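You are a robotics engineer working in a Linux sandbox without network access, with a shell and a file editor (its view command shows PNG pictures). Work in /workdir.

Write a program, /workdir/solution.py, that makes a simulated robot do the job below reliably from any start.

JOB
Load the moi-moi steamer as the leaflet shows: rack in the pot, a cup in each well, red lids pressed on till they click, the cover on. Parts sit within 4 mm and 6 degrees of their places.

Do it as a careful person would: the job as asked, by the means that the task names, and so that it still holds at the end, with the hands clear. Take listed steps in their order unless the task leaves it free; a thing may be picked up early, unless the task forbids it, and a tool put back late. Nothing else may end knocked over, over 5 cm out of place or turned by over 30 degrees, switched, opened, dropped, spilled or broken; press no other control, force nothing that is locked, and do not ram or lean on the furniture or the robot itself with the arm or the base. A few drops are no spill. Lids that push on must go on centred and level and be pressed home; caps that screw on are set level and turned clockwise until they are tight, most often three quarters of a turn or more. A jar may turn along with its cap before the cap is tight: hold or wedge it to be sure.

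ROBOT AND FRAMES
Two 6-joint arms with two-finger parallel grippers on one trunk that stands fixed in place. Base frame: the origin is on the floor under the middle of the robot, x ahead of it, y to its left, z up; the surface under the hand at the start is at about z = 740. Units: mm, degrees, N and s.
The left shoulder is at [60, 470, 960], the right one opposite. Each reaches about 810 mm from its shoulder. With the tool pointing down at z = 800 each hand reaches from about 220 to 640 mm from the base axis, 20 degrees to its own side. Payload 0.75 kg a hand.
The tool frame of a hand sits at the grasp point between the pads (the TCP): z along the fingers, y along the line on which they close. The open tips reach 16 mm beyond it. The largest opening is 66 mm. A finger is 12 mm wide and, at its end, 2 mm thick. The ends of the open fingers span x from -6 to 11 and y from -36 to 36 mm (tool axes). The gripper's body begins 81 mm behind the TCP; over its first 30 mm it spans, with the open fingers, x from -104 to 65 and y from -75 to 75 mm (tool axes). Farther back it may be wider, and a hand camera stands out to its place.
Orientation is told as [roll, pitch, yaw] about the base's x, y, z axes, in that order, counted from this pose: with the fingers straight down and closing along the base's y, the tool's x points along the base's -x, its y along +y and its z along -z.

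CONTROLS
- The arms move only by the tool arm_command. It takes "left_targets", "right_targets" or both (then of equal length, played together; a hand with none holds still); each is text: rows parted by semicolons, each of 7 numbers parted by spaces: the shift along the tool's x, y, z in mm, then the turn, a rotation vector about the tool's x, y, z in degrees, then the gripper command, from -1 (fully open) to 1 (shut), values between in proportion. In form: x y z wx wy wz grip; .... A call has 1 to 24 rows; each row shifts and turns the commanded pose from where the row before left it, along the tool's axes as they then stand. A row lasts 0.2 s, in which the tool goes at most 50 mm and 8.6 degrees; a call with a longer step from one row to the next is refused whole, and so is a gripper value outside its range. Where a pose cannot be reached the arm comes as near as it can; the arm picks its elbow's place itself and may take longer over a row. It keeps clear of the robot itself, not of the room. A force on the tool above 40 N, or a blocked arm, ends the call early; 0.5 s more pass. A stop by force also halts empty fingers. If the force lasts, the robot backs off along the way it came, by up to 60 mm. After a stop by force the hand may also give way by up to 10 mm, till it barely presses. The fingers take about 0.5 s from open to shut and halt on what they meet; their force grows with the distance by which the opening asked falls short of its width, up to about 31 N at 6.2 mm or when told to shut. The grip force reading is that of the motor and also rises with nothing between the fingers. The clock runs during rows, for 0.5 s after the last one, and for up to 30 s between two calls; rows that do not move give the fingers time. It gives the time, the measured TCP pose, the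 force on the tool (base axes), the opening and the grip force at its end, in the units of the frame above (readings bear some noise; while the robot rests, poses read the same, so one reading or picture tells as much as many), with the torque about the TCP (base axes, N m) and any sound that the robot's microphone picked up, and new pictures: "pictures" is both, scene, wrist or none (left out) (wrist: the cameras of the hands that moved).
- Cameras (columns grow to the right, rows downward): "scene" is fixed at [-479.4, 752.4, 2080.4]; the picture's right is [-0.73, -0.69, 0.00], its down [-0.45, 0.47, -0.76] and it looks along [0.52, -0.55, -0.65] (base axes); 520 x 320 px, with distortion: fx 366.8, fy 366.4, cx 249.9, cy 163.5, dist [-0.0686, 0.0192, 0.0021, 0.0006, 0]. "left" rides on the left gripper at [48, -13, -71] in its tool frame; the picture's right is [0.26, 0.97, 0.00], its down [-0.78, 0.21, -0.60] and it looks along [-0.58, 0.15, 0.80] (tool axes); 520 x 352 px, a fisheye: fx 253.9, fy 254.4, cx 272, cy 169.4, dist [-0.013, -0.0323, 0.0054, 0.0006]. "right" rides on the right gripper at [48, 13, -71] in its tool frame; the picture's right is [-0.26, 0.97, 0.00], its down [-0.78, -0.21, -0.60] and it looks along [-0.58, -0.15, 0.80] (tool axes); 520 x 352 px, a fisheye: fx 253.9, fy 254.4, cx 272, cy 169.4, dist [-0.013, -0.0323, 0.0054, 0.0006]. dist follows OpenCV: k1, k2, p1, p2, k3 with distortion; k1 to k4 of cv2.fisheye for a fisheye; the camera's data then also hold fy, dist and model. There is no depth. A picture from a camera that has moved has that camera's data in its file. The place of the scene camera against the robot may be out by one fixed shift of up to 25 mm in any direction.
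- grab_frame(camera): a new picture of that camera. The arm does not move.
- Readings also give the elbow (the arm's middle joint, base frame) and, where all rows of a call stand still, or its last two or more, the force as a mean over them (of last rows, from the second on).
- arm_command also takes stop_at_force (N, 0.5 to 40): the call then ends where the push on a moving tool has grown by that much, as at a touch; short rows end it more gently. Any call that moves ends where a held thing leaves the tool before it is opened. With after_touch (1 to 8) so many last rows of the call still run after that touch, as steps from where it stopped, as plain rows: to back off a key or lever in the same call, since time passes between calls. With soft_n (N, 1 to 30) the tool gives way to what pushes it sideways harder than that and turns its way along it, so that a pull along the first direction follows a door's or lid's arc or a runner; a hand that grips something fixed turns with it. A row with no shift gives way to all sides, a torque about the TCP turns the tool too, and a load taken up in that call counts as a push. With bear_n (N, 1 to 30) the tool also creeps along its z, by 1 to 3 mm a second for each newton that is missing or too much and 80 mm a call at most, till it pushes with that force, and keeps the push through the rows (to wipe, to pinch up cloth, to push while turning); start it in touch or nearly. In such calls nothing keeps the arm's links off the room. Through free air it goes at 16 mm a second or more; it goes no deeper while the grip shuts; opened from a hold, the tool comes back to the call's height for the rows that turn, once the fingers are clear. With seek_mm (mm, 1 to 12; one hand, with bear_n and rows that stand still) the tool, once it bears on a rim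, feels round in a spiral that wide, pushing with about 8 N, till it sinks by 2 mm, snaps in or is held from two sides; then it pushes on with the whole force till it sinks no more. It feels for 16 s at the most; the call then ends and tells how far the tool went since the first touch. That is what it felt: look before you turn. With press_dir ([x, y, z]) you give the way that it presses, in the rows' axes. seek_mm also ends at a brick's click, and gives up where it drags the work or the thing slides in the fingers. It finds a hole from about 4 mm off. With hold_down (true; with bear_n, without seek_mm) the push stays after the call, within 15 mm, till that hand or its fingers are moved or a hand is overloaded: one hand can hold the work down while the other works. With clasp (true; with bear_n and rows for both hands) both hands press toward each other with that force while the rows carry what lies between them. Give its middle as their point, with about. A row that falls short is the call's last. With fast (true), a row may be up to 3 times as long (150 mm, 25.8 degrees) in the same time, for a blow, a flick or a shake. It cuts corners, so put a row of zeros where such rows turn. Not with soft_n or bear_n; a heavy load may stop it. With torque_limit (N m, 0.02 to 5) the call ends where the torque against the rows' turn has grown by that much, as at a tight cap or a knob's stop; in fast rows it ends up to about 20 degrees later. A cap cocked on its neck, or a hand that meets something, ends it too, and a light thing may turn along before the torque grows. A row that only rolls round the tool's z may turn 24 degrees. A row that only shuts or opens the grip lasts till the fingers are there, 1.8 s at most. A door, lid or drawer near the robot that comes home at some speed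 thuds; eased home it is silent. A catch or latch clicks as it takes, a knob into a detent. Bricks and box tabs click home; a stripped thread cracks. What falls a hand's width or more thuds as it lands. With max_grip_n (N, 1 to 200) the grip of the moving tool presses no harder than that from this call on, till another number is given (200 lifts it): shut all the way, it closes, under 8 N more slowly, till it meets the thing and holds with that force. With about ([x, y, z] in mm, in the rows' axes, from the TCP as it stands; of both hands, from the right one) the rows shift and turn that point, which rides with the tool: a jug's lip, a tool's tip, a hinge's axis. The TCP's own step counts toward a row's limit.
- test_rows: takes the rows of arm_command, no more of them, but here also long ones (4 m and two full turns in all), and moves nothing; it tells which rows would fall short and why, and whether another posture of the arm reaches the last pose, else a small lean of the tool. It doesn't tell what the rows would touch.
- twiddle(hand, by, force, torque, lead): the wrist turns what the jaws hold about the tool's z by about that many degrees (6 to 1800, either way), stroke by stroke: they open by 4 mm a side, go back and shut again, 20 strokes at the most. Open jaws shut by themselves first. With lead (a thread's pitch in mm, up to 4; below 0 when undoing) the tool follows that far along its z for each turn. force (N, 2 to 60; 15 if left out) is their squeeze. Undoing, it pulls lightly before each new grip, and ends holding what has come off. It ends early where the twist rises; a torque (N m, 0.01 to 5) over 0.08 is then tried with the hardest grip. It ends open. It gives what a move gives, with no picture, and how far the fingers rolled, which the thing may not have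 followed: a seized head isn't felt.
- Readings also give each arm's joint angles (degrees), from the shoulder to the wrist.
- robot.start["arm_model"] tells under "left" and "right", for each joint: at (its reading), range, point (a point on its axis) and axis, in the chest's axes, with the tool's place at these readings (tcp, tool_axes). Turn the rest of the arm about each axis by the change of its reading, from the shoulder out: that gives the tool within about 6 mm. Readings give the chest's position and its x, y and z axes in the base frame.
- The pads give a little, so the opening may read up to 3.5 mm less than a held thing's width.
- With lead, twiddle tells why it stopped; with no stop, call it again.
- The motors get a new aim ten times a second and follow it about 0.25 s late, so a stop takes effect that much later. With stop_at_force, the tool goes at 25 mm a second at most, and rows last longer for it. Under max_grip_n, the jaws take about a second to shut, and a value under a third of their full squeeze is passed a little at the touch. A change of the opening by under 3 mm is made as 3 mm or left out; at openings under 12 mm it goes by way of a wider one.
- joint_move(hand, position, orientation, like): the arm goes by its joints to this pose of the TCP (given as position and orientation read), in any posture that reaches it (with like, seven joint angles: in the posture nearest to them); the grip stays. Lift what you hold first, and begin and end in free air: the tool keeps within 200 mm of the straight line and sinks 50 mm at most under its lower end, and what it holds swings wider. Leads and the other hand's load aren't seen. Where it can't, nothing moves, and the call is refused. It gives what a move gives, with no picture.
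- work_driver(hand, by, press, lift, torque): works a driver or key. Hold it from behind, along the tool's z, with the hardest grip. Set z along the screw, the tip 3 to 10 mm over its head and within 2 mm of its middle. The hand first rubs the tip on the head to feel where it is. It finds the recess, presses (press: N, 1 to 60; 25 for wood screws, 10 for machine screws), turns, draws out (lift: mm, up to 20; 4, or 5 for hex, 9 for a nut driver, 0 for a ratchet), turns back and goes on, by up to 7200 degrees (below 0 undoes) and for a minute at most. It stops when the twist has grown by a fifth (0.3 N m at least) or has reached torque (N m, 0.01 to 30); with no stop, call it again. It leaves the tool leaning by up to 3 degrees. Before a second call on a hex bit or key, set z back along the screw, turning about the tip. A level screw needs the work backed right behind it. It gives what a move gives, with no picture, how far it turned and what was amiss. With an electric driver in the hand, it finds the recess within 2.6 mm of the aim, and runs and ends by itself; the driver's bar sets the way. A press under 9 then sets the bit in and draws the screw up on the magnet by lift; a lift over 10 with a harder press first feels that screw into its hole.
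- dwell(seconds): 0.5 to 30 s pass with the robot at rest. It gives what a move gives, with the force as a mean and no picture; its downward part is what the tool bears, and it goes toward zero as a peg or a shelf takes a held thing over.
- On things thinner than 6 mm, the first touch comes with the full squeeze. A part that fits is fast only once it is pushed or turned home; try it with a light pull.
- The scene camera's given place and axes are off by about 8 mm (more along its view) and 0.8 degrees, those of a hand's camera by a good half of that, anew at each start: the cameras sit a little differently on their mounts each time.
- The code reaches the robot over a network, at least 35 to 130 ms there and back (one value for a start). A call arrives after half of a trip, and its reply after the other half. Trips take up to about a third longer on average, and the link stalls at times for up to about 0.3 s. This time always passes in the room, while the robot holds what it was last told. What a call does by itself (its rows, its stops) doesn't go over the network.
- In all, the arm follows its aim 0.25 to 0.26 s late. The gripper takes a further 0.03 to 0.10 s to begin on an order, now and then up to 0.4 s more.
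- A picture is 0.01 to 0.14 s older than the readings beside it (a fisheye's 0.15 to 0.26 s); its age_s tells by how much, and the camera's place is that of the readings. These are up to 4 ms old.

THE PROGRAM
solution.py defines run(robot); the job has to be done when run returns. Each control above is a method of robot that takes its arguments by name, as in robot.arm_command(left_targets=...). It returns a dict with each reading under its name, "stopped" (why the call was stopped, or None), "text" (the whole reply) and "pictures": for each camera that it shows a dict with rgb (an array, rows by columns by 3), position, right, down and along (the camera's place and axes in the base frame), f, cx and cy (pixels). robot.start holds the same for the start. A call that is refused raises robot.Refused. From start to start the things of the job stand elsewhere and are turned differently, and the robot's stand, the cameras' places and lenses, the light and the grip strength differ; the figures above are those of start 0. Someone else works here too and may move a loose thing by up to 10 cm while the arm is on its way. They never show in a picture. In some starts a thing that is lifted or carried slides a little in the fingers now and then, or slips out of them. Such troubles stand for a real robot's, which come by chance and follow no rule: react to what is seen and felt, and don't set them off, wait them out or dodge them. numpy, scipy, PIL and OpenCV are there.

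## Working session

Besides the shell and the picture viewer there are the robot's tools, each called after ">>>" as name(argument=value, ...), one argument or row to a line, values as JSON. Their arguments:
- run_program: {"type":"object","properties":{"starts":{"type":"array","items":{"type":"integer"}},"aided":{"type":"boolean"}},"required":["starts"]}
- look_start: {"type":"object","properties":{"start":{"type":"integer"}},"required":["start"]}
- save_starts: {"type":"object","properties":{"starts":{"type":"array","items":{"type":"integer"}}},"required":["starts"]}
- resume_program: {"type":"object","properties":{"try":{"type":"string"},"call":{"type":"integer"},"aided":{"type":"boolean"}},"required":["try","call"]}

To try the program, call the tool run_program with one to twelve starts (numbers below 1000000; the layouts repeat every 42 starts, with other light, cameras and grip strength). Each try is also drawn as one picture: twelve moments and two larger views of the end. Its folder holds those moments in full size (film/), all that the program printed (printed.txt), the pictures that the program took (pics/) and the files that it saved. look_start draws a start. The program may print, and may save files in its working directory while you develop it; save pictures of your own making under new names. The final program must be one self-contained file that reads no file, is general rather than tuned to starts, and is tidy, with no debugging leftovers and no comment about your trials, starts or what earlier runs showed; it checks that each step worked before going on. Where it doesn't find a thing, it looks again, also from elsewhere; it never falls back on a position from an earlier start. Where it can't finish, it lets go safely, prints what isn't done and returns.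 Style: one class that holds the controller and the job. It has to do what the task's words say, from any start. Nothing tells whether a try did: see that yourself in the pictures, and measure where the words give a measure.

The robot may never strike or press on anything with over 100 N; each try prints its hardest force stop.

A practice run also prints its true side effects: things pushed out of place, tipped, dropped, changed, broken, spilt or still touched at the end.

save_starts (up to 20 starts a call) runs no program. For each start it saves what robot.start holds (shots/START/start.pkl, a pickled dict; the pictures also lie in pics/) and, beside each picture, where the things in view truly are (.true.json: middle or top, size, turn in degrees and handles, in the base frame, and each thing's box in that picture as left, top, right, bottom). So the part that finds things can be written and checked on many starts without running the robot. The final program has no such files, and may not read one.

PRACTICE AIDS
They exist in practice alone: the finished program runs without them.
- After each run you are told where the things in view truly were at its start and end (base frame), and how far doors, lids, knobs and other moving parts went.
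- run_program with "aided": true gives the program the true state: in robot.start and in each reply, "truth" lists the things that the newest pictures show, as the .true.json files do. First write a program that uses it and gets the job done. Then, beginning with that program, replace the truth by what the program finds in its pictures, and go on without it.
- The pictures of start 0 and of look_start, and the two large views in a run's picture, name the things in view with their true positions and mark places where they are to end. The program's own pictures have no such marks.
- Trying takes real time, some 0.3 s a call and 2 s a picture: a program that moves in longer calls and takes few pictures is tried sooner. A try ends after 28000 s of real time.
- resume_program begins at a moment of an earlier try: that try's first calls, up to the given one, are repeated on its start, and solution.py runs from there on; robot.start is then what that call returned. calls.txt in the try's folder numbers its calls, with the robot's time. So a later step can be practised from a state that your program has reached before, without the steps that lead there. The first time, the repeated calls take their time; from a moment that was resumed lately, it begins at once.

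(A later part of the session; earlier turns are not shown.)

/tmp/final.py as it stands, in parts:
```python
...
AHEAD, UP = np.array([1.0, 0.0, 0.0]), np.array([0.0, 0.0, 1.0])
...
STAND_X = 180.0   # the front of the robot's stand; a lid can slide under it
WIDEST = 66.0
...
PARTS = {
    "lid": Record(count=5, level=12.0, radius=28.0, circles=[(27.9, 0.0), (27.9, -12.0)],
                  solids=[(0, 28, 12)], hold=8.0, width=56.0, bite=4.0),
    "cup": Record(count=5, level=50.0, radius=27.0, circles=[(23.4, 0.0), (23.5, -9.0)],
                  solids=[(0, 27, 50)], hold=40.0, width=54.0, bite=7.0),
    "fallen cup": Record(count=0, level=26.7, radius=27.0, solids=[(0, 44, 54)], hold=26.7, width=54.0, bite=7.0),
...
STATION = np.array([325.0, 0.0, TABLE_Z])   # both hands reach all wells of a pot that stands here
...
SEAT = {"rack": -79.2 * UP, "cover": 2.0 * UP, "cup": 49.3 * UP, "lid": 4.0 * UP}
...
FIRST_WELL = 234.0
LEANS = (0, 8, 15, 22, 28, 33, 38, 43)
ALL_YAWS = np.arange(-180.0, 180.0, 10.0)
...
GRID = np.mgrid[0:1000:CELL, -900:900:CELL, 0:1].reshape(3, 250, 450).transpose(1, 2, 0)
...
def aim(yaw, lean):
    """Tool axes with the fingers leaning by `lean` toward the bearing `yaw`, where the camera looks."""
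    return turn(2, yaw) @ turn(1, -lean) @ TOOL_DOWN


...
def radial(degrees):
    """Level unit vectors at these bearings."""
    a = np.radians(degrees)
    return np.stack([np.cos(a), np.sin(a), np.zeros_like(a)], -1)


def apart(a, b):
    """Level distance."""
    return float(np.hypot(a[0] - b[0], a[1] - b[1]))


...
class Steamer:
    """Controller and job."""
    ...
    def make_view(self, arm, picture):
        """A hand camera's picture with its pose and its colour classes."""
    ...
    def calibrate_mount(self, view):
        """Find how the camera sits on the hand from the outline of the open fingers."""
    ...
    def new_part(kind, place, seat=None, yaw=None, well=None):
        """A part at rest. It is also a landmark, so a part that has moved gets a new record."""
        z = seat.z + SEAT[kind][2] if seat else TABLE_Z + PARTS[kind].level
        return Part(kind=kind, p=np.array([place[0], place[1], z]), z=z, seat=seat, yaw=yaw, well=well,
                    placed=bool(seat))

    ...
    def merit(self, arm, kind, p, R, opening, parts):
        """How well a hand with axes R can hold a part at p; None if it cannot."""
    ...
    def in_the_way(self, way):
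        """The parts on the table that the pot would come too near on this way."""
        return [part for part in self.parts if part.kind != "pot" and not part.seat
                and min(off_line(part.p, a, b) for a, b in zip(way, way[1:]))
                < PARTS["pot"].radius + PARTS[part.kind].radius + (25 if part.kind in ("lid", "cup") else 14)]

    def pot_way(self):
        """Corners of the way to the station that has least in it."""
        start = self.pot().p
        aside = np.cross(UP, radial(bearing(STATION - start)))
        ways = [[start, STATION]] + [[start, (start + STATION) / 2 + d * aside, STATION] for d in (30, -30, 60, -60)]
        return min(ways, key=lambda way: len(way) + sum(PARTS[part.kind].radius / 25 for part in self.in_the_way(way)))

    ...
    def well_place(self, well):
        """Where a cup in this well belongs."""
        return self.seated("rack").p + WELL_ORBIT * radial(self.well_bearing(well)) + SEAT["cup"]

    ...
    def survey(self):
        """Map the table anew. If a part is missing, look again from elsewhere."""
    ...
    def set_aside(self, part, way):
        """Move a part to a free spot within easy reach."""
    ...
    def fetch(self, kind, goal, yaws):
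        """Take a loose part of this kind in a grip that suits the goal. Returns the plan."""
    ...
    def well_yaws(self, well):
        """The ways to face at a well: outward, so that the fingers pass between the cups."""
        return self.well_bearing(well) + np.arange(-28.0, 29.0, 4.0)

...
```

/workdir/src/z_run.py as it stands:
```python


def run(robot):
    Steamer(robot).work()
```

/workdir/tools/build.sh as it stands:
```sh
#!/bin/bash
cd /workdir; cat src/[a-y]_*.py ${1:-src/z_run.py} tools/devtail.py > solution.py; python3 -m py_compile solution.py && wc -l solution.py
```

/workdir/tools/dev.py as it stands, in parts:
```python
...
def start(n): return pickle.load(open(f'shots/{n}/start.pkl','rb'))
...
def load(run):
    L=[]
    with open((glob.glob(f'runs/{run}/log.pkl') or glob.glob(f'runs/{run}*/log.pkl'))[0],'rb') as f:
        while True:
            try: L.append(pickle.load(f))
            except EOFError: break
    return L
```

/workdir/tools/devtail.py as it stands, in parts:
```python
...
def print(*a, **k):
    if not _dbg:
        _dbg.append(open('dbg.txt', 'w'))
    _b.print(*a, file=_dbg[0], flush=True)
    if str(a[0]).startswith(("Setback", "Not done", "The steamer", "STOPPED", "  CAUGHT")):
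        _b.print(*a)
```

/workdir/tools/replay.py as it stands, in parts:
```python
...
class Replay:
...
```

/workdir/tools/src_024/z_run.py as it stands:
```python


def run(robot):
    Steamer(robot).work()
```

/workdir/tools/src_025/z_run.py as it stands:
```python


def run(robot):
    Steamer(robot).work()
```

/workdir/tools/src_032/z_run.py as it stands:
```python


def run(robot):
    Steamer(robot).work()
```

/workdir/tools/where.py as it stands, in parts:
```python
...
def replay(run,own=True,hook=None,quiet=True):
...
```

```bash
cd /workdir && cat > tools/t62.py <<'E'
import pickle,glob,sys,json,numpy as np
g={}; exec(open('/tmp/final.py').read(),g); globals().update(g)
class R: pass
r=R(); r.start=pickle.load(open('shots/0/start.pkl','rb'))
s=Steamer(r); s.spares_body=lambda *a:True
a=s.arms[0]
names={'steamer pot':'pot','steamer rack':'rack','moi-moi cup':'cup','steamer cover':'cover','red cup lid':'lid'}
D={k:[] for k in names.values()}; other={}
for n in range(42):
    for t in json.load(open(f'shots/{n}/pics/000_scene.true.json'))['things']:
        k=names.get(t['name'])
        if k: D[k].append((round(min(apart(t['centre'],x.shoulder) for x in s.arms)),n,t['centre'][:2]))
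        else: other.setdefault(t['name'],[]).append(t['centre'])
for k,v in D.items():
    v.sort(reverse=True); print(k,v[:6])
print({k:(np.min(v,0),np.max(v,0)) for k,v in other.items()})
for k in ('rack','cover','cup','lid'):
    out=[]
    for lean in (15,22,33,38,43,48,53,58,63):
        best=0
        for d in np.arange(560,830,2.0):
            p=s.new_part(k,a.shoulder+d*AHEAD).p
            if s.merit(a,k,p,aim(0,lean),WIDEST,[]) is not None: best=d
        out.append((lean,int(best)))
    print(k,out)
E
python3 tools/t62.py; python3 tools/events.py 02[4-9] 03 2>/dev/null | grep -A2 "where it was" | cut -c1-250 | head -90
```

```text
pot [(697, 26, [609.0, 41.0]), (694, 17, [611.0, -48.0]), (693, 20, [610.0, 48.0]), (686, 13, [616.0, 68.0]), (686, 9, [613.0, 64.0]), (684, 12, [600.0, -50.0])]
rack [(736, 41, [791.0, 383.0]), (716, 12, [766.0, 354.0]), (708, 40, [767.0, 509.0]), (683, 23, [736.0, 370.0]), (682, 35, [719.0, 293.0]), (660, 33, [640.0, 155.0])]
cup [(714, 26, [774.0, 459.0]), (713, 33, [758.0, 326.0]), (690, 37, [747.0, 533.0]), (690, 4, [749.0, 494.0]), (687, 0, [747.0, 474.0]), (670, 11, [728.0, 421.0])]
cover [(662, 23, [645.0, -160.0]), (645, 25, [595.0, -110.0]), (640, 41, [645.0, -210.0]), (640, 26, [645.0, -210.0]), (640, 13, [645.0, -210.0]), (631, 15, [628.0, -195.0])]
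lid [(684, 12, [667.0, 154.0]), (681, 4, [740.0, -433.0]), (675, 21, [720.0, -330.0]), (667, 17, [720.0, -568.0]), (661, 39, [719.0, -417.0]), (655, 1, [708.0, -378.0])]
{}
rack [(15, 640), (22, 666), (33, 702), (38, 718), (43, 732), (48, 746), (53, 758), (58, 764), (63, 0)]
cover [(15, 644), (22, 668), (33, 704), (38, 718), (43, 730), (48, 738), (53, 746), (58, 0), (63, 0)]
cup [(15, 644), (22, 668), (33, 704), (38, 718), (43, 730), (48, 740), (53, 746), (58, 0), (63, 0)]
lid [(15, 644), (22, 668), (33, 702), (38, 714), (43, 722), (48, 730), (53, 0), (58, 0), (63, 0)]
024_start0 51 Setback: a cup is not where it was | aside cup [277.2  116.51 790.09] [280. 2 | steps before: 2 | last: aside cup [277.2  116.51 790.0
      survey lid(434,-62) lid(326,-32) cup(747,475) cup(557,528) cup(419,476) cup(446,357) cup(277,116) lid(362,-245) lid(648,-374) lid(440,-414) cover(597,-160) rack(590,356) pot(542,116) 
      survey cup(747,475) cup(557,528) cup(419,477) cup(445,358) cup(283,41) lid(362,-244) lid(414,-163) lid(281,-187) lid(649,-374) lid(440,-413) cover(597,-159) rack(590,356) pot(542,116)
--
024_start12 2 Setback: a cup is not where it was | aside cup [343.95 -32.1  790.09] [ 280.  | steps before: 0 | last: aside cup [343.95 -32.1  790.0
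      survey lid(669,154) cup(603,263) cup(423,270) cup(344,-32) cup(315,102) cup(491,136) lid(452,-209) lid(363,-234) lid(670,-513) lid(419,-443) cover(618,-317) rack(766,354) pot(600,-51) 
      survey cup(603,263) cup(423,270) cup(362,22) cup(315,103) cup(491,136) lid(669,154) lid(452,-209) lid(363,-234) lid(670,-513) lid(419,-442) cover(617,-317) rack(766,354) pot(600,-51)
024_start3 175 Setback: a cup is not where it was | fetch cup [415.32 579.32 790.04] [322.91 | steps before: 8 | last:   aim [-0.65 -0.28  0.4 ] 0.95
      survey lid(366,-22) lid(320,239) cup(438,298) cup(399,376) cup(317,352) cup(412,682) cup(415,580) lid(366,-159) lid(382,-338) lid(537,-341) cover(570,-120) rack(593,398) pot(548,147) 
      survey lid(319,239) cup(461,632) cup(412,682) lid(390,-198) lid(281,-235) lid(535,-340) lid(380,-338) cover(568,-121) pot(328,11)
--
024_start8 3 Setback: a lid is not where it was | aside lid [340.09 -33.03 752.06] [ 372.  | steps before: 0 | last:   aim [ 0.09  0.75 -1.8 ] 0.9 
      survey lid(340,-33) cup(505,480) cup(369,360) cup(325,507) cup(348,77) cup(337,202) lid(422,-276) lid(286,-138) lid(257,-246) lid(589,-458) rack(615,299) cover(590,-222) pot(550,39) 
      survey cup(505,480) cup(369,360) cup(325,507) cup(348,77) cup(337,202) lid(421,-276) lid(286,-138) lid(256,-246) lid(276,-13) lid(589,-458) rack(615,300) cover(590,-221) pot(550,39)
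024_start8 411 Setback: a lid does not stand where it was set down | fetch lid [ 590.48 -458.63  752.34] [263 | steps before: 15 | last:    press 22 [266.48   2.72 812
      survey cup(505,480) cup(369,360) cup(325,507) cup(348,77) cup(337,202) lid(421,-276) lid(286,-138) lid(256,-246) lid(276,-13) lid(589,-458) rack(615,300) cover(590,-221) pot(550,39) 
      survey cover(591,-221) pot(330,-8)
--
024_start9 377 Setback: a lid is not where it was | fetch lid [ 698.88 -476.18  751.8 ] [268 | steps before: 13 | last: fetch lid [ 698.88 -476.18  75
      survey cup(603,483) cup(445,369) cup(310,404) cup(448,211) lid(463,-182) lid(350,-207) cup(357,222) lid(698,-476) lid(453,-312) lid(364,-331) cover(633,-259) rack(632,303) pot(613,63) 
      survey lid(699,-476) cover(634,-259) pot(327,-15)
--
025_start16 24 Setback: a lid is not where it was | aside lid [ 241.92 -104.42  752.07] [ 28 | steps before: 1 | last:   aim [ 0.01  0.57 -0.91] 0.96
      survey cover(573,-209) rack(588,311) pot(562,79) lid(346,136) cup(656,512) cup(527,556) cup(428,351) cup(386,479) lid(393,-219) cup(364,266) lid(682,-389) lid(386,-407) lid(242,-104) 
      survey rack(588,312) cover(574,-208) pot(563,80) lid(280,199) cup(656,515) cup(527,557) cup(385,481) cup(428,352) cup(364,267) lid(393,-218) lid(683,-389) lid(386,-407)
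025_start17 321 Setback: a lid is not where it was | fetch lid [ 454.17 -512.38  751.95] [324 | steps before: 12 | last:   aim [ 0.11  0.08 -0.55] 0.99
      survey cover(635,-322) rack(636,202) pot(608,-50) lid(401,6) cup(625,443) cup(327,387) cup(461,219) lid(448,-248) cup(411,-124) cup(354,230) lid(713,-573) lid(454,-514) lid(453,-368) 
      survey cover(635,-320) pot(319,15) lid(714,-571) lid(452,-566)
--
025_start21 398 Setback: a lid is not where it was | aside lid [ 733.3  -325.9   752.29] [ 58 | steps before: 15 | last:   aim [-0.96 -0.36  0.93] 0.76
      survey cover(579,-118) rack(603,401) pot(572,144) lid(353,83) lid(315,177) cup(565,568) cup(469,581) cup(388,397) cup(351,271) cup(273,361) lid(370,-113) lid(733,-326) lid(532,-391) 
      survey cover(579,-118) pot(331,2) lid(714,-231)
--
027_start23 189 Setback: a cup is not where it was | fetch cup [483.54 398.76 790.13] [386.57 | steps before: 8 | last:   aim [-0.6  -0.02  0.18] 0.94
      survey cover(641,-165) rack(736,364) pot(599,96) lid(389,66) lid(332,-22) cup(548,486) cup(533,295) cup(484,398) cup(358,463) cup(334,292) lid(440,-187) lid(483,-70) lid(464,-321) 
      survey cover(641,-166) pot(327,-7) lid(279,200) cup(547,486) cup(452,446) cup(357,465) lid(439,-187) lid(464,-322) lid(346,-313) lid(295,-208)
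--
027_start34 398 Setback: a cover is not where it was | fetch cover [ 559.2  -168.54  750.  ] [3 | steps before: 15 | last: fetch cover [ 559.2  -168.54  
      survey rack(568,356) pot(548,107) cover(560,-168) lid(337,41) cup(544,529) cup(457,505) cup(376,503) cup(293,152) cup(248,312) lid(348,-268) lid(371,-88) lid(560,-346) lid(382,-360) 
      survey pot(327,10) rack(330,10) lid(297,-48) cup(297,-45) lid(374,-39) cup(372,-38) lid(389,34) cup(388,35) lid(325,75) cup(324,73) lid(266,23) cup(267,24)
027_start34 403 Setback: a cover is not where it was | fetch cover [ 558.53 -167.3   749.92] [3 | steps before: 16 | last: fetch cover [ 558.53 -167.3   
      survey pot(327,11) cover(559,-167) 
      survey pot(327,10) cover(560,-168)
027_start34 407 Setback: a cover is not where it was | fetch cover [ 559.29 -167.97  749.91] [3 | steps before: 17 | last: fetch cover [ 559.29 -167.97  
      survey pot(327,10) cover(560,-168) 
      survey pot(327,11) cover(557,-166)
027_start34 412 Setback: a cover is not where it was | fetch cover [ 557.6  -167.04  750.03] [3 | steps before: 18 | last:   aim [1.09 0.59 0.38] 0.25 0.
      survey pot(327,11) cover(557,-166) 
      survey pot(327,10) cover(560,-167)
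027_start34 416 Setback: a cover is not where it was | fetch cover [ 559.23 -167.62  749.94] [3 | steps before: 19 | last: fetch cover [ 559.23 -167.62  
      survey pot(327,10) cover(560,-167) 
      survey pot(327,10) cover(560,-168)
027_start34 420 Setback: a cover is not where it was | fetch cover [ 559.3  -168.11  749.92] [3 | steps before: 20 | last: fetch cover [ 559.3  -168.11  
      survey pot(327,10) cover(560,-168) 
      survey pot(327,10) cover(557,-167)
027_start34 424 Setback: a cover is not where it was | fetch cover [ 557.77 -167.33  750.02] [3 | steps before: 21 | last: fetch cover [ 557.77 -167.33  
      survey pot(327,10) cover(557,-167) 
      survey pot(327,11) cover(560,-168)
027_start34 428 Setback: a cover is not where it was | fetch cover [ 559.22 -167.8   749.93] [3 | steps before: 22 | last: fetch cover [ 559.22 -167.8   
      survey pot(327,11) cover(560,-168) 
      survey pot(327,10) cover(559,-168)
027_start34 432 Setback: a cover is not where it was | fetch cover [ 559.12 -168.28  749.94] [3 | steps before: 23 | last: fetch cover [ 559.12 -168.28  
      survey pot(327,10) cover(559,-168) 
      survey pot(328,11) cover(558,-167)
027_start34 437 Setback: a cover is not where it was | fetch cover [ 557.69 -167.12  750.02] [3 | steps before: 24 | last:   aim [ 1.5  -0.83 -0.14] 0.39
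      survey pot(328,11) cover(558,-167) 
      
--
032_start33 43 Setback: a rack is not where it was | fetch rack [634.31 153.56 755.8 ] [327.0 | steps before: 2 | last:   aim [ 1.53 -0.48 -1.5 ] 0.42
      survey cover(624,-361) rack(635,154) pot(607,-85) cup(754,324) cup(593,398) cup(502,351) lid(340,-228) cup(367,-63) cup(375,289) lid(665,-547) lid(418,-509) lid(415,-335) lid(296,-382) 
      survey rack(643,101) cover(623,-361) pot(327,17) cup(754,323) cup(594,398) cup(502,351) cup(375,289) lid(415,-335) lid(339,-229) cup(443,-235) lid(664,-547) lid(418,-508) lid(296,-381)
032_start34 31 Setback: a cup is not where it was | aside cup [293.73 151.7  790.05] [280. 1 | steps before: 1 | last:   aim [-0.44 -0.24  1.17] 0.92
      survey cover(558,-168) rack(568,355) pot(547,105) lid(336,40) cup(544,528) cup(458,504) cup(377,502) cup(292,152) cup(248,311) lid(347,-268) lid(370,-88) lid(558,-346) lid(380,-360) 
      survey cover(559,-169) rack(569,355) pot(548,106) lid(357,248) cup(545,528) cup(458,504) cup(377,502) cup(370,175) cup(249,312) lid(370,-88) lid(347,-268) lid(559,-346) lid(381,-361)
--
032_start37 105 Setback: a rack is not where it was | fetch rack [591.48 351.03 755.75] [331.2 | steps before: 4 | last:   aim [ 0.63 -0.15 -0.46] 0.55
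      survey cover(596,-155) rack(591,352) pot(537,111) lid(317,78) cup(741,540) cup(544,546) cup(372,494) cup(360,392) cup(308,191) lid(328,-159) lid(307,-45) lid(628,-380) lid(342,-285) 
      survey cover(595,-155) rack(629,412) pot(331,10) lid(393,271) cup(742,540) cup(545,545) cup(372,493) cup(360,392) cup(308,191) lid(402,-191) lid(342,-285) lid(282,-194) lid(628,-380)
032_start37 633 Setback: the pot is not where it was | fetch cup [611.35 493.14 790.05] [327.44 | steps before: 16 | last:   LOAD not fitted 51.2
      survey cover(595,-155) pot(331,9) cup(611,493) lid(393,271) lid(282,-194) lid(628,-380) lid(342,-285) lid(402,-190) 
      survey cover(596,-155) pot(331,9) cup(586,498) lid(393,271) lid(628,-380) lid(342,-285) lid(402,-191) lid(282,-194)
032_start37 701 Setback: the pot is not where it was | fetch cup [585.68 498.26 790.13] [326.39 | steps before: 17 | last:   LOAD not fitted 51.2
      survey cover(596,-155) pot(331,9) cup(586,498) lid(393,272) lid(628,-380) lid(342,-285) lid(402,-191) lid(282,-193) 
      survey cover(595,-155) pot(332,8) lid(393,271) cup(586,501) lid(342,-285) lid(282,-194) lid(627,-380) lid(402,-191)
032_start38 393 Setback: a lid is not where it was | fetch lid [ 459.76 -447.51  752.04] [265 | steps before: 14 | last:   aim [-0.07  0.39 -0.21] 0.96
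      survey rack(562,298) cover(601,-211) pot(565,47) lid(332,-34) cup(630,515) cup(466,452) cup(387,479) cup(385,342) cup(305,75) lid(373,-184) lid(268,-134) lid(460,-448) lid(407,-348) 
      survey cover(600,-210) pot(328,3) lid(377,-422)
--
036_start121 411 Setback: a lid is not where it was | fetch lid [ 627.97 -379.93  751.97] [267 | steps before: 15 | last:   aim [-0.26  0.36 -1.11] 0.89
      survey cover(597,-155) rack(592,351) pot(538,111) lid(318,78) cup(742,540) cup(545,545) cup(372,494) cup(361,392) cup(308,191) lid(343,-285) lid(328,-159) lid(308,-45) lid(629,-380) 
```

```bash
cd /workdir && head -5 runs/037_start40/calls.txt | cut -c1-300; python3 - <<'E'
import re
for run in ('037_start40','037_start2044'):
    L=open(f'/workdir/runs/{run}/calls.txt').read().split('\n')
    print(run,len(L))
    print(''.join('T' if 'test_rows' in l else 'P' if 'pictures' in l else '.' for l in L))
E
ls runs/037_start40/pics | wc -l; cat runs/037_start40/pics/002_left.json
```

```text
1 3.9 s arm_command
2 6.1 s arm_command
3 8.6 s arm_command
4 10.8 s arm_command
5 14.2 s arm_command
037_start40 822
..................................................................TTTTTTTTTTTTT..TTTTTTTTTTTTTTTTTTTTTTTTTTTTTTTTTTTTTTTTTTTTTT...........................TTTTTTTTTTTTTTTTTTTTTTTTTTTTTTTTTTTTTTTTTTTTTTTTTTTTTTTTTTTTTTTTTTTTTTTTTTTTTTTTTTTTTTTTTTTTTTTTTTTTTTTTTTT..............................TTTTTTTTTTTTTTTTTTTTTTTTTTTTTTTTTTTTTTTTTTTTTT................................T...............................................................................TTTT.....................................................................................TT..........................TT..TT...........................TT...TT...................................TT....................................................................................................................TTTT...........................................................
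037_start2044 545
................TTT...................................................T........................................................TTTTTTTTTTTTT.............................................................................................................TT..TT..........................TT...TT...........................................................................................................................................................................TTTT..................................................................................
284
{"position": [230.0, 368.9, 1139.4], "right": [-0.2582, 0.9659, 0.0211], "down": [0.8431, 0.2146, 0.4932], "along": [0.4719, 0.1452, -0.8697], "f": 253.9, "cx": 272.0, "cy": 169.4, "fy": 254.4, "dist": [-0.013, -0.0323, 0.0054, 0.0006], "model": "fisheye", "age_s": 0.229}
```

```bash
cd /workdir && sed -i 's/^LEANS = (0, 8, 15, 22, 28, 33, 38, 43)$/LEANS = (0, 8, 15, 22, 28, 33, 38, 43, 48, 53)/' src/a_head.py && grep -n "^LEANS" src/a_head.py && bash tools/final.sh && cat tools/dev.py && nproc && cat > tools/t63.py <<'E'
"""table extents and body limits from logs"""
exec(open('tools/replay.py').read())
g={}; exec(open('/tmp/final.py').read(),g)
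import pickle
out={}
for run in sys.argv[1:]:
    r=Replay(run); s=g['Steamer'](r)
    for arm in s.arms: s.calibrate_mount(s.make_view(arm,r.start['pictures'][arm.hand]))
    s.survey(); T=s.table; G=g['GRID']
    print(run,G[T][:,:2].min(0),G[T][:,:2].max(0)); out[run]=T
import cv2
cv2.imwrite('/tmp/tables.png',np.vstack([np.hstack([255*t[::-1,::-1].astype(np.uint8) for t in list(out.values())[i:i+3]]) for i in range(0,len(out),3)]))
pickle.dump(out,open('/tmp/tables.pkl','wb'))
E
python3 tools/t63.py 036_start121 036_start123 036_start210 036_start213 036_start217 036_start219 036_start222 036_start225 036_start228
```

```text
60:LEANS = (0, 8, 15, 22, 28, 33, 38, 43, 48, 53)
unused def run
unused def __init__
1624 lines
import sys,pickle,glob,json,time,numpy as np,cv2
sys.path.insert(0,'tools')
src=''.join(open(f).read() for f in sorted(glob.glob('src/[a-y]_*.py')))
open('/tmp/src_all.py','w').write(src)
exec(compile(src,'/tmp/src_all.py','exec'))
from mont import mont
np.set_printoptions(suppress=True,linewidth=170,precision=2)
NAMES={'steamer pot':'pot','steamer rack':'rack','moi-moi cup':'cup','steamer cover':'cover','red cup lid':'lid'}
def bare(start):
    s=Steamer.__new__(Steamer); s.reply=start; s.arms=[s.make_arm(h) for h in HANDS]; s.shots=[]; s.parts=[]; return s
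def start(n): return pickle.load(open(f'shots/{n}/start.pkl','rb'))
def truth(n): return json.load(open(glob.glob(f'shots/{n}/pics/*scene*.true.json')[0]))['things']
def draw(v,fits=(),scale=2,gamma=.8):
    im=(255*(v.rgb/255)**gamma).astype(np.uint8)[...,::-1]; im=cv2.resize(im,None,fx=scale,fy=scale,interpolation=cv2.INTER_CUBIC)
    for c in cv2.findContours(v.clear,cv2.RETR_LIST,cv2.CHAIN_APPROX_NONE)[0]: cv2.polylines(im,[(c*scale).astype(np.int32)],True,(0,255,255),1)
    for f in fits:
        for u in f.raw[1]: cv2.circle(im,tuple(((u+.5)*scale-.5).round().astype(int)),1,(0,255,0),-1)
    return im
def views_of(n,path,skip=0):
    s=bare(start(n)); V=[]
    for a in s.arms:
        v=s.make_view(a,s.reply['pictures'][a.hand]); s.calibrate_mount(v)
        V.append(s.make_view(a,s.reply['pictures'][a.hand])); V[-1].truth=truth(n)
    L=[e for e in pickle.load(open(path,'rb')) if e['rep'].get('pictures')][skip:]
    for e in L:
        s.reply=e['rep']
        for a in s.arms:
            if a.hand in e['rep']['pictures']:
                v=s.make_view(a,e['rep']['pictures'][a.hand]); v.truth=e['rep'].get('truth'); V.append(v)
    return s,V
def load(run):
    L=[]
    with open((glob.glob(f'runs/{run}/log.pkl') or glob.glob(f'runs/{run}*/log.pkl'))[0],'rb') as f:
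        while True:
            try: L.append(pickle.load(f))
            except EOFError: break
    return L
2
036_start121 [ 184. -596.] [940. 808.]
036_start123 [ 184. -664.] [944. 748.]
036_start210 [ 184. -600.] [948. 812.]
036_start213 [ 184. -556.] [936. 848.]
036_start217 [ 184. -648.] [940. 760.]
036_start219 [ 184. -652.] [996. 760.]
036_start222 [ 184. -752.] [984. 648.]
036_start225 [ 184. -604.] [984. 800.]
036_start228 [ 184. -552.] [940. 852.]
```

```bash
cd /workdir && cat > tools/t64.py <<'E'
"""planning alone, on the map, with random displacements"""
import pickle,sys,json,numpy as np,collections
g={}; exec(open('/tmp/final.py').read(),g); globals().update(g)
names={'steamer pot':'pot','steamer rack':'rack','moi-moi cup':'cup','steamer cover':'cover','red cup lid':'lid'}
class R: pass
r=R(); r.start=pickle.load(open('shots/0/start.pkl','rb'))
def sim(n,seed):
    rng=np.random.default_rng(1000*n+seed)
    s=Steamer(r); s.spares_body=lambda *a:True
    T=json.load(open(f'shots/{n}/pics/000_scene.true.json'))['things']
    s.parts=[s.new_part(names[t['name']],np.array(t['centre'][:2])+rng.normal(0,3,2)) for t in T]
    if len(s.parts)<13: return 'few',len(s.parts)
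    pot=s.pot(); pot.yaw=rng.uniform(-4,12); y0=pot.p[1]
    s.table=(GRID[...,0]>180)&(GRID[...,0]<900)&(abs(GRID[...,1]-y0)<680)
    note=''
    if seed:
        for _ in range(200):
            part=s.parts[rng.integers(13)]
            if part.kind=='pot': continue
            q=part.p+rng.uniform(50,100)*radial(rng.uniform(0,360))
            if q[0]>STAND_X+36 and q[0]<900-PARTS[part.kind].radius and abs(q[1]-y0)<650 and all(apart(q,o.p)>PARTS[o.kind].radius+PARTS[part.kind].radius+4 for o in s.parts if o is not part):
                note=f'{part.kind} {part.p[:2].round()}->{q[:2].round()} d={min(apart(q,a.shoulder) for a in s.arms):.0f}'; part.p=q; break
    def pick(arm,part,R): s.parts.remove(part); arm.load=Record(kind=part.kind)
    def set_down(arm,spot,yaw):
        part=s.new_part(arm.load.kind,spot); s.parts.append(part); return part
    s.pick,s.set_down=pick,set_down
    try:
        for _ in range(3):
            if apart(pot.p,STATION)<32: break
            way=s.pot_way()
            for part in s.in_the_way(way): s.set_aside(part,way)
            pot.p=np.r_[way[1][:2]+rng.normal(0,7,2),pot.p[2]]
        s.fetch('rack',pot.p+SEAT['rack'],ALL_YAWS); rack=s.new_part('rack',pot.p,pot,0.0); s.parts.append(rack); s.rack_turn=FIRST_WELL
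        cups=[]
        for w in range(5):
            s.fetch('cup',s.well_place(w),s.well_yaws(w)); cups.append(s.new_part('cup',s.well_place(w),rack,well=w)); s.parts.append(cups[-1])
        for w in range(5):
            s.fetch('lid',cups[w].p+SEAT['lid'],s.well_yaws(w)); s.parts.append(s.new_part('lid',cups[w].p,cups[w],well=w))
        s.fetch('cover',pot.p+SEAT['cover'],ALL_YAWS)
    except Setback as e:
        return str(e),note
    return 'ok',note
c=collections.Counter()
for seed in range(int(sys.argv[1]),int(sys.argv[2])):
    for n in range(42):
        res,note=sim(n,seed); c[res]+=1
        if res!='ok': print(n,seed,res,note,flush=True)
print(c)
E
export OMP_NUM_THREADS=1; (time timeout 550 python3 tools/t64.py 0 2) > /tmp/p0.txt 2>&1 & (time timeout 550 python3 tools/t64.py 2 4) > /tmp/p1.txt 2>&1; wait; cat /tmp/p0.txt /tmp/p1.txt
```

```text
27 0 few 12
27 1 few 12
33 1 a cup cannot be moved to a free spot cup [754. 325.]->[817. 298.] d=776
Counter({'ok': 81, 'few': 2, 'a cup cannot be moved to a free spot': 1})

real	2m30.130s
user	2m22.551s
sys	0m4.845s
27 2 few 12
27 3 few 12
Counter({'ok': 82, 'few': 2})

real	2m27.305s
user	2m20.104s
sys	0m4.876s
```

```bash
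cd /workdir && bash tools/build.sh && tail -3 solution.py
```

```text
1678 solution.py
    _b.print(*a, file=_dbg[0], flush=True)
    if str(a[0]).startswith(("Setback", "Not done", "The steamer", "STOPPED", "  CAUGHT")):
        _b.print(*a)
```

>>> run_program(
  starts=[41,83,125,167,40,82,2044],
  aided=true,
)

```text
start 41: the program ran to its end; ended at 945 s after 612 calls; force stops 0; side effects: none; picture: runs/039_start41/film.png
truly, at the start (base frame, mm): steamer pot middle [594.0, 75.0, 790.0], turned -2.0 degrees; steamer rack middle [791.0, 383.0, 782.0], turned 0.0 degrees; moi-moi cup middle [269.0, 144.0, 765.0], turned 31.0 degrees; moi-moi cup middle [594.0, 450.0, 765.0], turned 93.0 degrees; moi-moi cup middle [458.0, 265.0, 765.0], turned -152.0 degrees; moi-moi cup middle [546.0, 348.0, 765.0], turned -82.0 degrees; moi-moi cup middle [332.0, 298.0, 765.0], turned -178.0 degrees; steamer cover middle [645.0, -210.0, 760.0], turned -90.0 degrees; red cup lid middle [372.0, 15.0, 746.0], turned -121.0 degrees; red cup lid middle [438.0, -351.0, 746.0], turned -38.0 degrees; red cup lid middle [394.0, -91.0, 746.0], turned -99.0 degrees; red cup lid middle [441.0, -217.0, 746.0], turned 67.0 degrees; red cup lid middle [564.0, -404.0, 746.0], turned 179.0 degrees
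truly, at the end (base frame, mm): steamer pot middle [316.0, -17.0, 790.0], turned -1.0 degrees; steamer rack middle [317.0, -18.0, 787.0], turned -2.0 degrees; moi-moi cup middle [278.0, -69.0, 785.0], turned -34.0 degrees; moi-moi cup middle [354.0, -71.0, 785.0], turned -177.0 degrees; moi-moi cup middle [378.0, -1.0, 785.0], turned -131.0 degrees; steamer cover middle [316.0, -18.0, 853.0], turned -50.0 degrees; red cup lid middle [278.0, -69.0, 808.0], turned 15.0 degrees; red cup lid middle [318.0, 47.0, 808.0], turned 16.0 degrees; red cup lid middle [378.0, -1.0, 808.0], turned -120.0 degrees; red cup lid middle [354.0, -71.0, 808.0], turned -4.0 degrees; red cup lid middle [256.0, 4.0, 808.0], turned -45.0 degrees
The steamer is loaded.

start 83: the program ran to its end; ended at 1101 s after 739 calls; force stops 0; side effects: none; picture: runs/039_start83/film.png
truly, at the start (base frame, mm): steamer pot middle [594.0, 75.0, 790.0], turned -2.0 degrees; steamer rack middle [792.0, 383.0, 782.0], turned 0.0 degrees; moi-moi cup middle [269.0, 144.0, 765.0], turned 31.0 degrees; moi-moi cup middle [594.0, 450.0, 765.0], turned 93.0 degrees; moi-moi cup middle [458.0, 265.0, 765.0], turned -152.0 degrees; moi-moi cup middle [546.0, 347.0, 765.0], turned -82.0 degrees; moi-moi cup middle [332.0, 297.0, 765.0], turned -178.0 degrees; steamer cover middle [645.0, -210.0, 760.0], turned -90.0 degrees; red cup lid middle [372.0, 15.0, 746.0], turned -121.0 degrees; red cup lid middle [438.0, -351.0, 746.0], turned -38.0 degrees; red cup lid middle [394.0, -91.0, 746.0], turned -99.0 degrees; red cup lid middle [441.0, -217.0, 746.0], turned 67.0 degrees; red cup lid middle [563.0, -405.0, 746.0], turned 179.0 degrees
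truly, at the end (base frame, mm): steamer pot middle [319.0, -17.0, 790.0], turned 2.0 degrees; steamer rack middle [320.0, -19.0, 787.0], turned 2.0 degrees; moi-moi cup middle [283.0, -72.0, 785.0], turned -34.0 degrees; moi-moi cup middle [360.0, -69.0, 785.0], turned -176.0 degrees; moi-moi cup middle [379.0, 2.0, 785.0], turned -134.0 degrees; steamer cover middle [320.0, -16.0, 853.0], turned -44.0 degrees; red cup lid middle [283.0, -72.0, 808.0], turned 19.0 degrees; red cup lid middle [318.0, 46.0, 808.0], turned 15.0 degrees; red cup lid middle [379.0, 2.0, 808.0], turned -137.0 degrees; red cup lid middle [360.0, -69.0, 808.0], turned -4.0 degrees; red cup lid middle [259.0, 0.0, 808.0], turned -40.0 degrees
  CAUGHT
  CAUGHT
  CAUGHT
  CAUGHT
The steamer is loaded.

start 125: the program ran to its end; ended at 1342 s after 760 calls; force stops 0; side effects: none; picture: runs/039_start125/film.png
truly, at the start (base frame, mm): steamer pot middle [594.0, 75.0, 790.0], turned -2.0 degrees; steamer rack middle [792.0, 383.0, 782.0], turned 0.0 degrees; moi-moi cup middle [269.0, 144.0, 765.0], turned 31.0 degrees; moi-moi cup middle [594.0, 450.0, 765.0], turned 93.0 degrees; moi-moi cup middle [458.0, 265.0, 765.0], turned -152.0 degrees; moi-moi cup middle [546.0, 347.0, 765.0], turned -82.0 degrees; moi-moi cup middle [332.0, 297.0, 765.0], turned -178.0 degrees; steamer cover middle [645.0, -210.0, 760.0], turned -90.0 degrees; red cup lid middle [372.0, 15.0, 746.0], turned -121.0 degrees; red cup lid middle [438.0, -351.0, 746.0], turned -38.0 degrees; red cup lid middle [394.0, -91.0, 746.0], turned -99.0 degrees; red cup lid middle [441.0, -217.0, 746.0], turned 67.0 degrees; red cup lid middle [563.0, -405.0, 746.0], turned 179.0 degrees
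truly, at the end (base frame, mm): steamer pot middle [323.0, -19.0, 790.0], turned -3.0 degrees; steamer rack middle [324.0, -22.0, 787.0], turned -5.0 degrees; moi-moi cup middle [283.0, -71.0, 785.0], turned 1.0 degrees; moi-moi cup middle [265.0, 2.0, 785.0], turned -156.0 degrees; moi-moi cup middle [358.0, -78.0, 785.0], turned 180.0 degrees; moi-moi cup middle [386.0, -8.0, 785.0], turned -133.0 degrees; steamer cover middle [325.0, -19.0, 853.0], turned -50.0 degrees; red cup lid middle [283.0, -71.0, 808.0], turned 8.0 degrees; red cup lid middle [328.0, 43.0, 808.0], turned 8.0 degrees; red cup lid middle [386.0, -8.0, 808.0], turned -119.0 degrees; red cup lid middle [358.0, -78.0, 808.0], turned -10.0 degrees; red cup lid middle [265.0, 2.0, 808.0], turned -47.0 degrees
Setback: a rack is not where it was
Setback: a rack is not where it was
Setback: a rack is not where it was
Setback: a cup is not where it was
STOPPED stopped in row 6 (left hand): the held thing left the tool; the commanded pose is now the measured one []
Setback: a part slipped from the fingers
The steamer is loaded.

start 167: the program ran to its end; ended at 879 s after 585 calls; force stops 0; side effects: none; picture: runs/039_start167/film.png
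truly, at the start (base frame, mm): steamer pot middle [594.0, 75.0, 790.0], turned -2.0 degrees; steamer rack middle [792.0, 383.0, 782.0], turned 0.0 degrees; moi-moi cup middle [269.0, 144.0, 765.0], turned 31.0 degrees; moi-moi cup middle [594.0, 450.0, 765.0], turned 93.0 degrees; moi-moi cup middle [458.0, 265.0, 765.0], turned -152.0 degrees; moi-moi cup middle [546.0, 347.0, 765.0], turned -82.0 degrees; moi-moi cup middle [332.0, 297.0, 765.0], turned -178.0 degrees; steamer cover middle [645.0, -210.0, 760.0], turned -90.0 degrees; red cup lid middle [372.0, 15.0, 746.0], turned -121.0 degrees; red cup lid middle [438.0, -351.0, 746.0], turned -38.0 degrees; red cup lid middle [394.0, -91.0, 746.0], turned -99.0 degrees; red cup lid middle [441.0, -217.0, 746.0], turned 67.0 degrees; red cup lid middle [563.0, -405.0, 746.0], turned 179.0 degrees
truly, at the end (base frame, mm): steamer pot middle [317.0, -16.0, 790.0], turned -11.0 degrees; steamer rack middle [317.0, -17.0, 787.0], turned -14.0 degrees; moi-moi cup middle [268.0, -59.0, 785.0], turned -49.0 degrees; moi-moi cup middle [341.0, -77.0, 785.0], turned 171.0 degrees; moi-moi cup middle [382.0, -12.0, 785.0], turned -144.0 degrees; steamer cover middle [318.0, -16.0, 853.0], turned -51.0 degrees; red cup lid middle [268.0, -59.0, 808.0], turned 7.0 degrees; red cup lid middle [333.0, 47.0, 808.0], turned 6.0 degrees; red cup lid middle [382.0, -12.0, 808.0], turned -129.0 degrees; red cup lid middle [341.0, -77.0, 808.0], turned -15.0 degrees; red cup lid middle [263.0, 18.0, 808.0], turned -58.0 degrees
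The steamer is loaded.

start 40: the program ran to its end; ended at 1078 s after 781 calls; force stops 0; side effects: none; picture: runs/039_start40/film.png
truly, at the start (base frame, mm): steamer pot middle [534.0, 139.0, 790.0], turned 3.0 degrees; steamer rack middle [767.0, 509.0, 782.0], turned -15.0 degrees; moi-moi cup middle [332.0, 194.0, 765.0], turned 157.0 degrees; moi-moi cup middle [511.0, 392.0, 765.0], turned -22.0 degrees; moi-moi cup middle [265.0, 576.0, 765.0], turned -174.0 degrees; moi-moi cup middle [376.0, 533.0, 765.0], turned -13.0 degrees; moi-moi cup middle [551.0, 540.0, 765.0], turned -58.0 degrees; steamer cover middle [577.0, -128.0, 760.0], turned -92.0 degrees; red cup lid middle [414.0, -28.0, 746.0], turned 178.0 degrees; red cup lid middle [235.0, -140.0, 746.0], turned 13.0 degrees; red cup lid middle [218.0, 43.0, 746.0], turned -5.0 degrees; red cup lid middle [431.0, -353.0, 746.0], turned 66.0 degrees; red cup lid middle [600.0, -405.0, 746.0], turned -97.0 degrees
truly, at the end (base frame, mm): steamer pot middle [331.0, -6.0, 790.0], turned 3.0 degrees; steamer rack middle [332.0, -7.0, 787.0], turned -70.0 degrees; moi-moi cup middle [296.0, -60.0, 785.0], turned 73.0 degrees; moi-moi cup middle [371.0, -58.0, 785.0], turned -76.0 degrees; moi-moi cup middle [329.0, 57.0, 785.0], turned -83.0 degrees; moi-moi cup middle [391.0, 15.0, 785.0], turned -6.0 degrees; steamer cover middle [332.0, -7.0, 853.0], turned -72.0 degrees; red cup lid middle [371.0, -58.0, 808.0], turned 110.0 degrees; red cup lid middle [296.0, -60.0, 808.0], turned 118.0 degrees; red cup lid middle [391.0, 15.0, 808.0], turned 155.0 degrees; red cup lid middle [329.0, 57.0, 808.0], turned 120.0 degrees; red cup lid middle [270.0, 12.0,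 808.0], turned 46.0 degrees
Setback: a cup is not where it was
The steamer is loaded.

start 82: the program ran to its end; ended at 1020 s after 802 calls; force stops 0; side effects: none; picture: runs/039_start82/film.png
truly, at the start (base frame, mm): steamer pot middle [534.0, 139.0, 790.0], turned 3.0 degrees; steamer rack middle [767.0, 509.0, 782.0], turned -15.0 degrees; moi-moi cup middle [332.0, 194.0, 765.0], turned 157.0 degrees; moi-moi cup middle [511.0, 392.0, 765.0], turned -22.0 degrees; moi-moi cup middle [265.0, 576.0, 765.0], turned -174.0 degrees; moi-moi cup middle [376.0, 533.0, 765.0], turned -13.0 degrees; moi-moi cup middle [551.0, 540.0, 765.0], turned -58.0 degrees; steamer cover middle [577.0, -128.0, 760.0], turned -92.0 degrees; red cup lid middle [414.0, -28.0, 746.0], turned 178.0 degrees; red cup lid middle [235.0, -140.0, 746.0], turned 13.0 degrees; red cup lid middle [218.0, 43.0, 746.0], turned -5.0 degrees; red cup lid middle [431.0, -353.0, 746.0], turned 66.0 degrees; red cup lid middle [600.0, -405.0, 746.0], turned -97.0 degrees
truly, at the end (base frame, mm): steamer pot middle [329.0, -5.0, 790.0], turned 3.0 degrees; steamer rack middle [328.0, -5.0, 787.0], turned -71.0 degrees; moi-moi cup middle [291.0, -58.0, 785.0], turned 64.0 degrees; moi-moi cup middle [367.0, -57.0, 785.0], turned -64.0 degrees; moi-moi cup middle [328.0, 60.0, 785.0], turned -82.0 degrees; moi-moi cup middle [390.0, 17.0, 785.0], turned -3.0 degrees; steamer cover middle [330.0, -5.0, 853.0], turned -63.0 degrees; red cup lid middle [367.0, -57.0, 808.0], turned 113.0 degrees; red cup lid middle [291.0, -58.0, 808.0], turned 110.0 degrees; red cup lid middle [390.0, 17.0, 808.0], turned 149.0 degrees; red cup lid middle [328.0, 60.0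, 808.0], turned 117.0 degrees; red cup lid middle [267.0, 15.0, 808.0], turned 40.0 degrees
Setback: a cup is not where it was
  CAUGHT
The steamer is loaded.

start 2044: the program ran to its end; ended at 899 s after 553 calls; force stops 0; side effects: none; picture: runs/039_start2044/film.png
truly, at the start (base frame, mm): steamer pot middle [556.0, 63.0, 790.0], turned 2.0 degrees; steamer rack middle [593.0, 319.0, 782.0], turned -83.0 degrees; moi-moi cup middle [426.0, 366.0, 765.0], turned 93.0 degrees; moi-moi cup middle [242.0, 180.0, 765.0], turned 158.0 degrees; moi-moi cup middle [345.0, 283.0, 765.0], turned -128.0 degrees; moi-moi cup middle [318.0, 418.0, 765.0], turned -80.0 degrees; moi-moi cup middle [510.0, 515.0, 765.0], turned 37.0 degrees; steamer cover middle [584.0, -198.0, 760.0], turned -93.0 degrees; red cup lid middle [360.0, -117.0, 746.0], turned 174.0 degrees; red cup lid middle [334.0, -26.0, 746.0], turned -77.0 degrees; red cup lid middle [416.0, -496.0, 746.0], turned 7.0 degrees; red cup lid middle [393.0, -277.0, 746.0], turned 126.0 degrees; red cup lid middle [330.0, -443.0, 746.0], turned -60.0 degrees
truly, at the end (base frame, mm): steamer pot middle [330.0, -6.0, 790.0], turned -1.0 degrees; steamer rack middle [331.0, -8.0, 787.0], turned -145.0 degrees; moi-moi cup middle [392.0, 11.0, 785.0], turned 127.0 degrees; moi-moi cup middle [292.0, -59.0, 785.0], turned 73.0 degrees; moi-moi cup middle [367.0, -59.0, 785.0], turned -154.0 degrees; steamer cover middle [330.0, -6.0, 853.0], turned -104.0 degrees; red cup lid middle [292.0, -59.0, 808.0], turned -19.0 degrees; red cup lid middle [367.0, -59.0, 808.0], turned 143.0 degrees; red cup lid middle [270.0, 13.0, 808.0], turned 157.0 degrees; red cup lid middle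 [392.0, 11.0, 808.0], turned 129.0 degrees; red cup lid middle [332.0, 57.0, 808.0], turned 43.0 degrees
  CAUGHT
The steamer is loaded.
```

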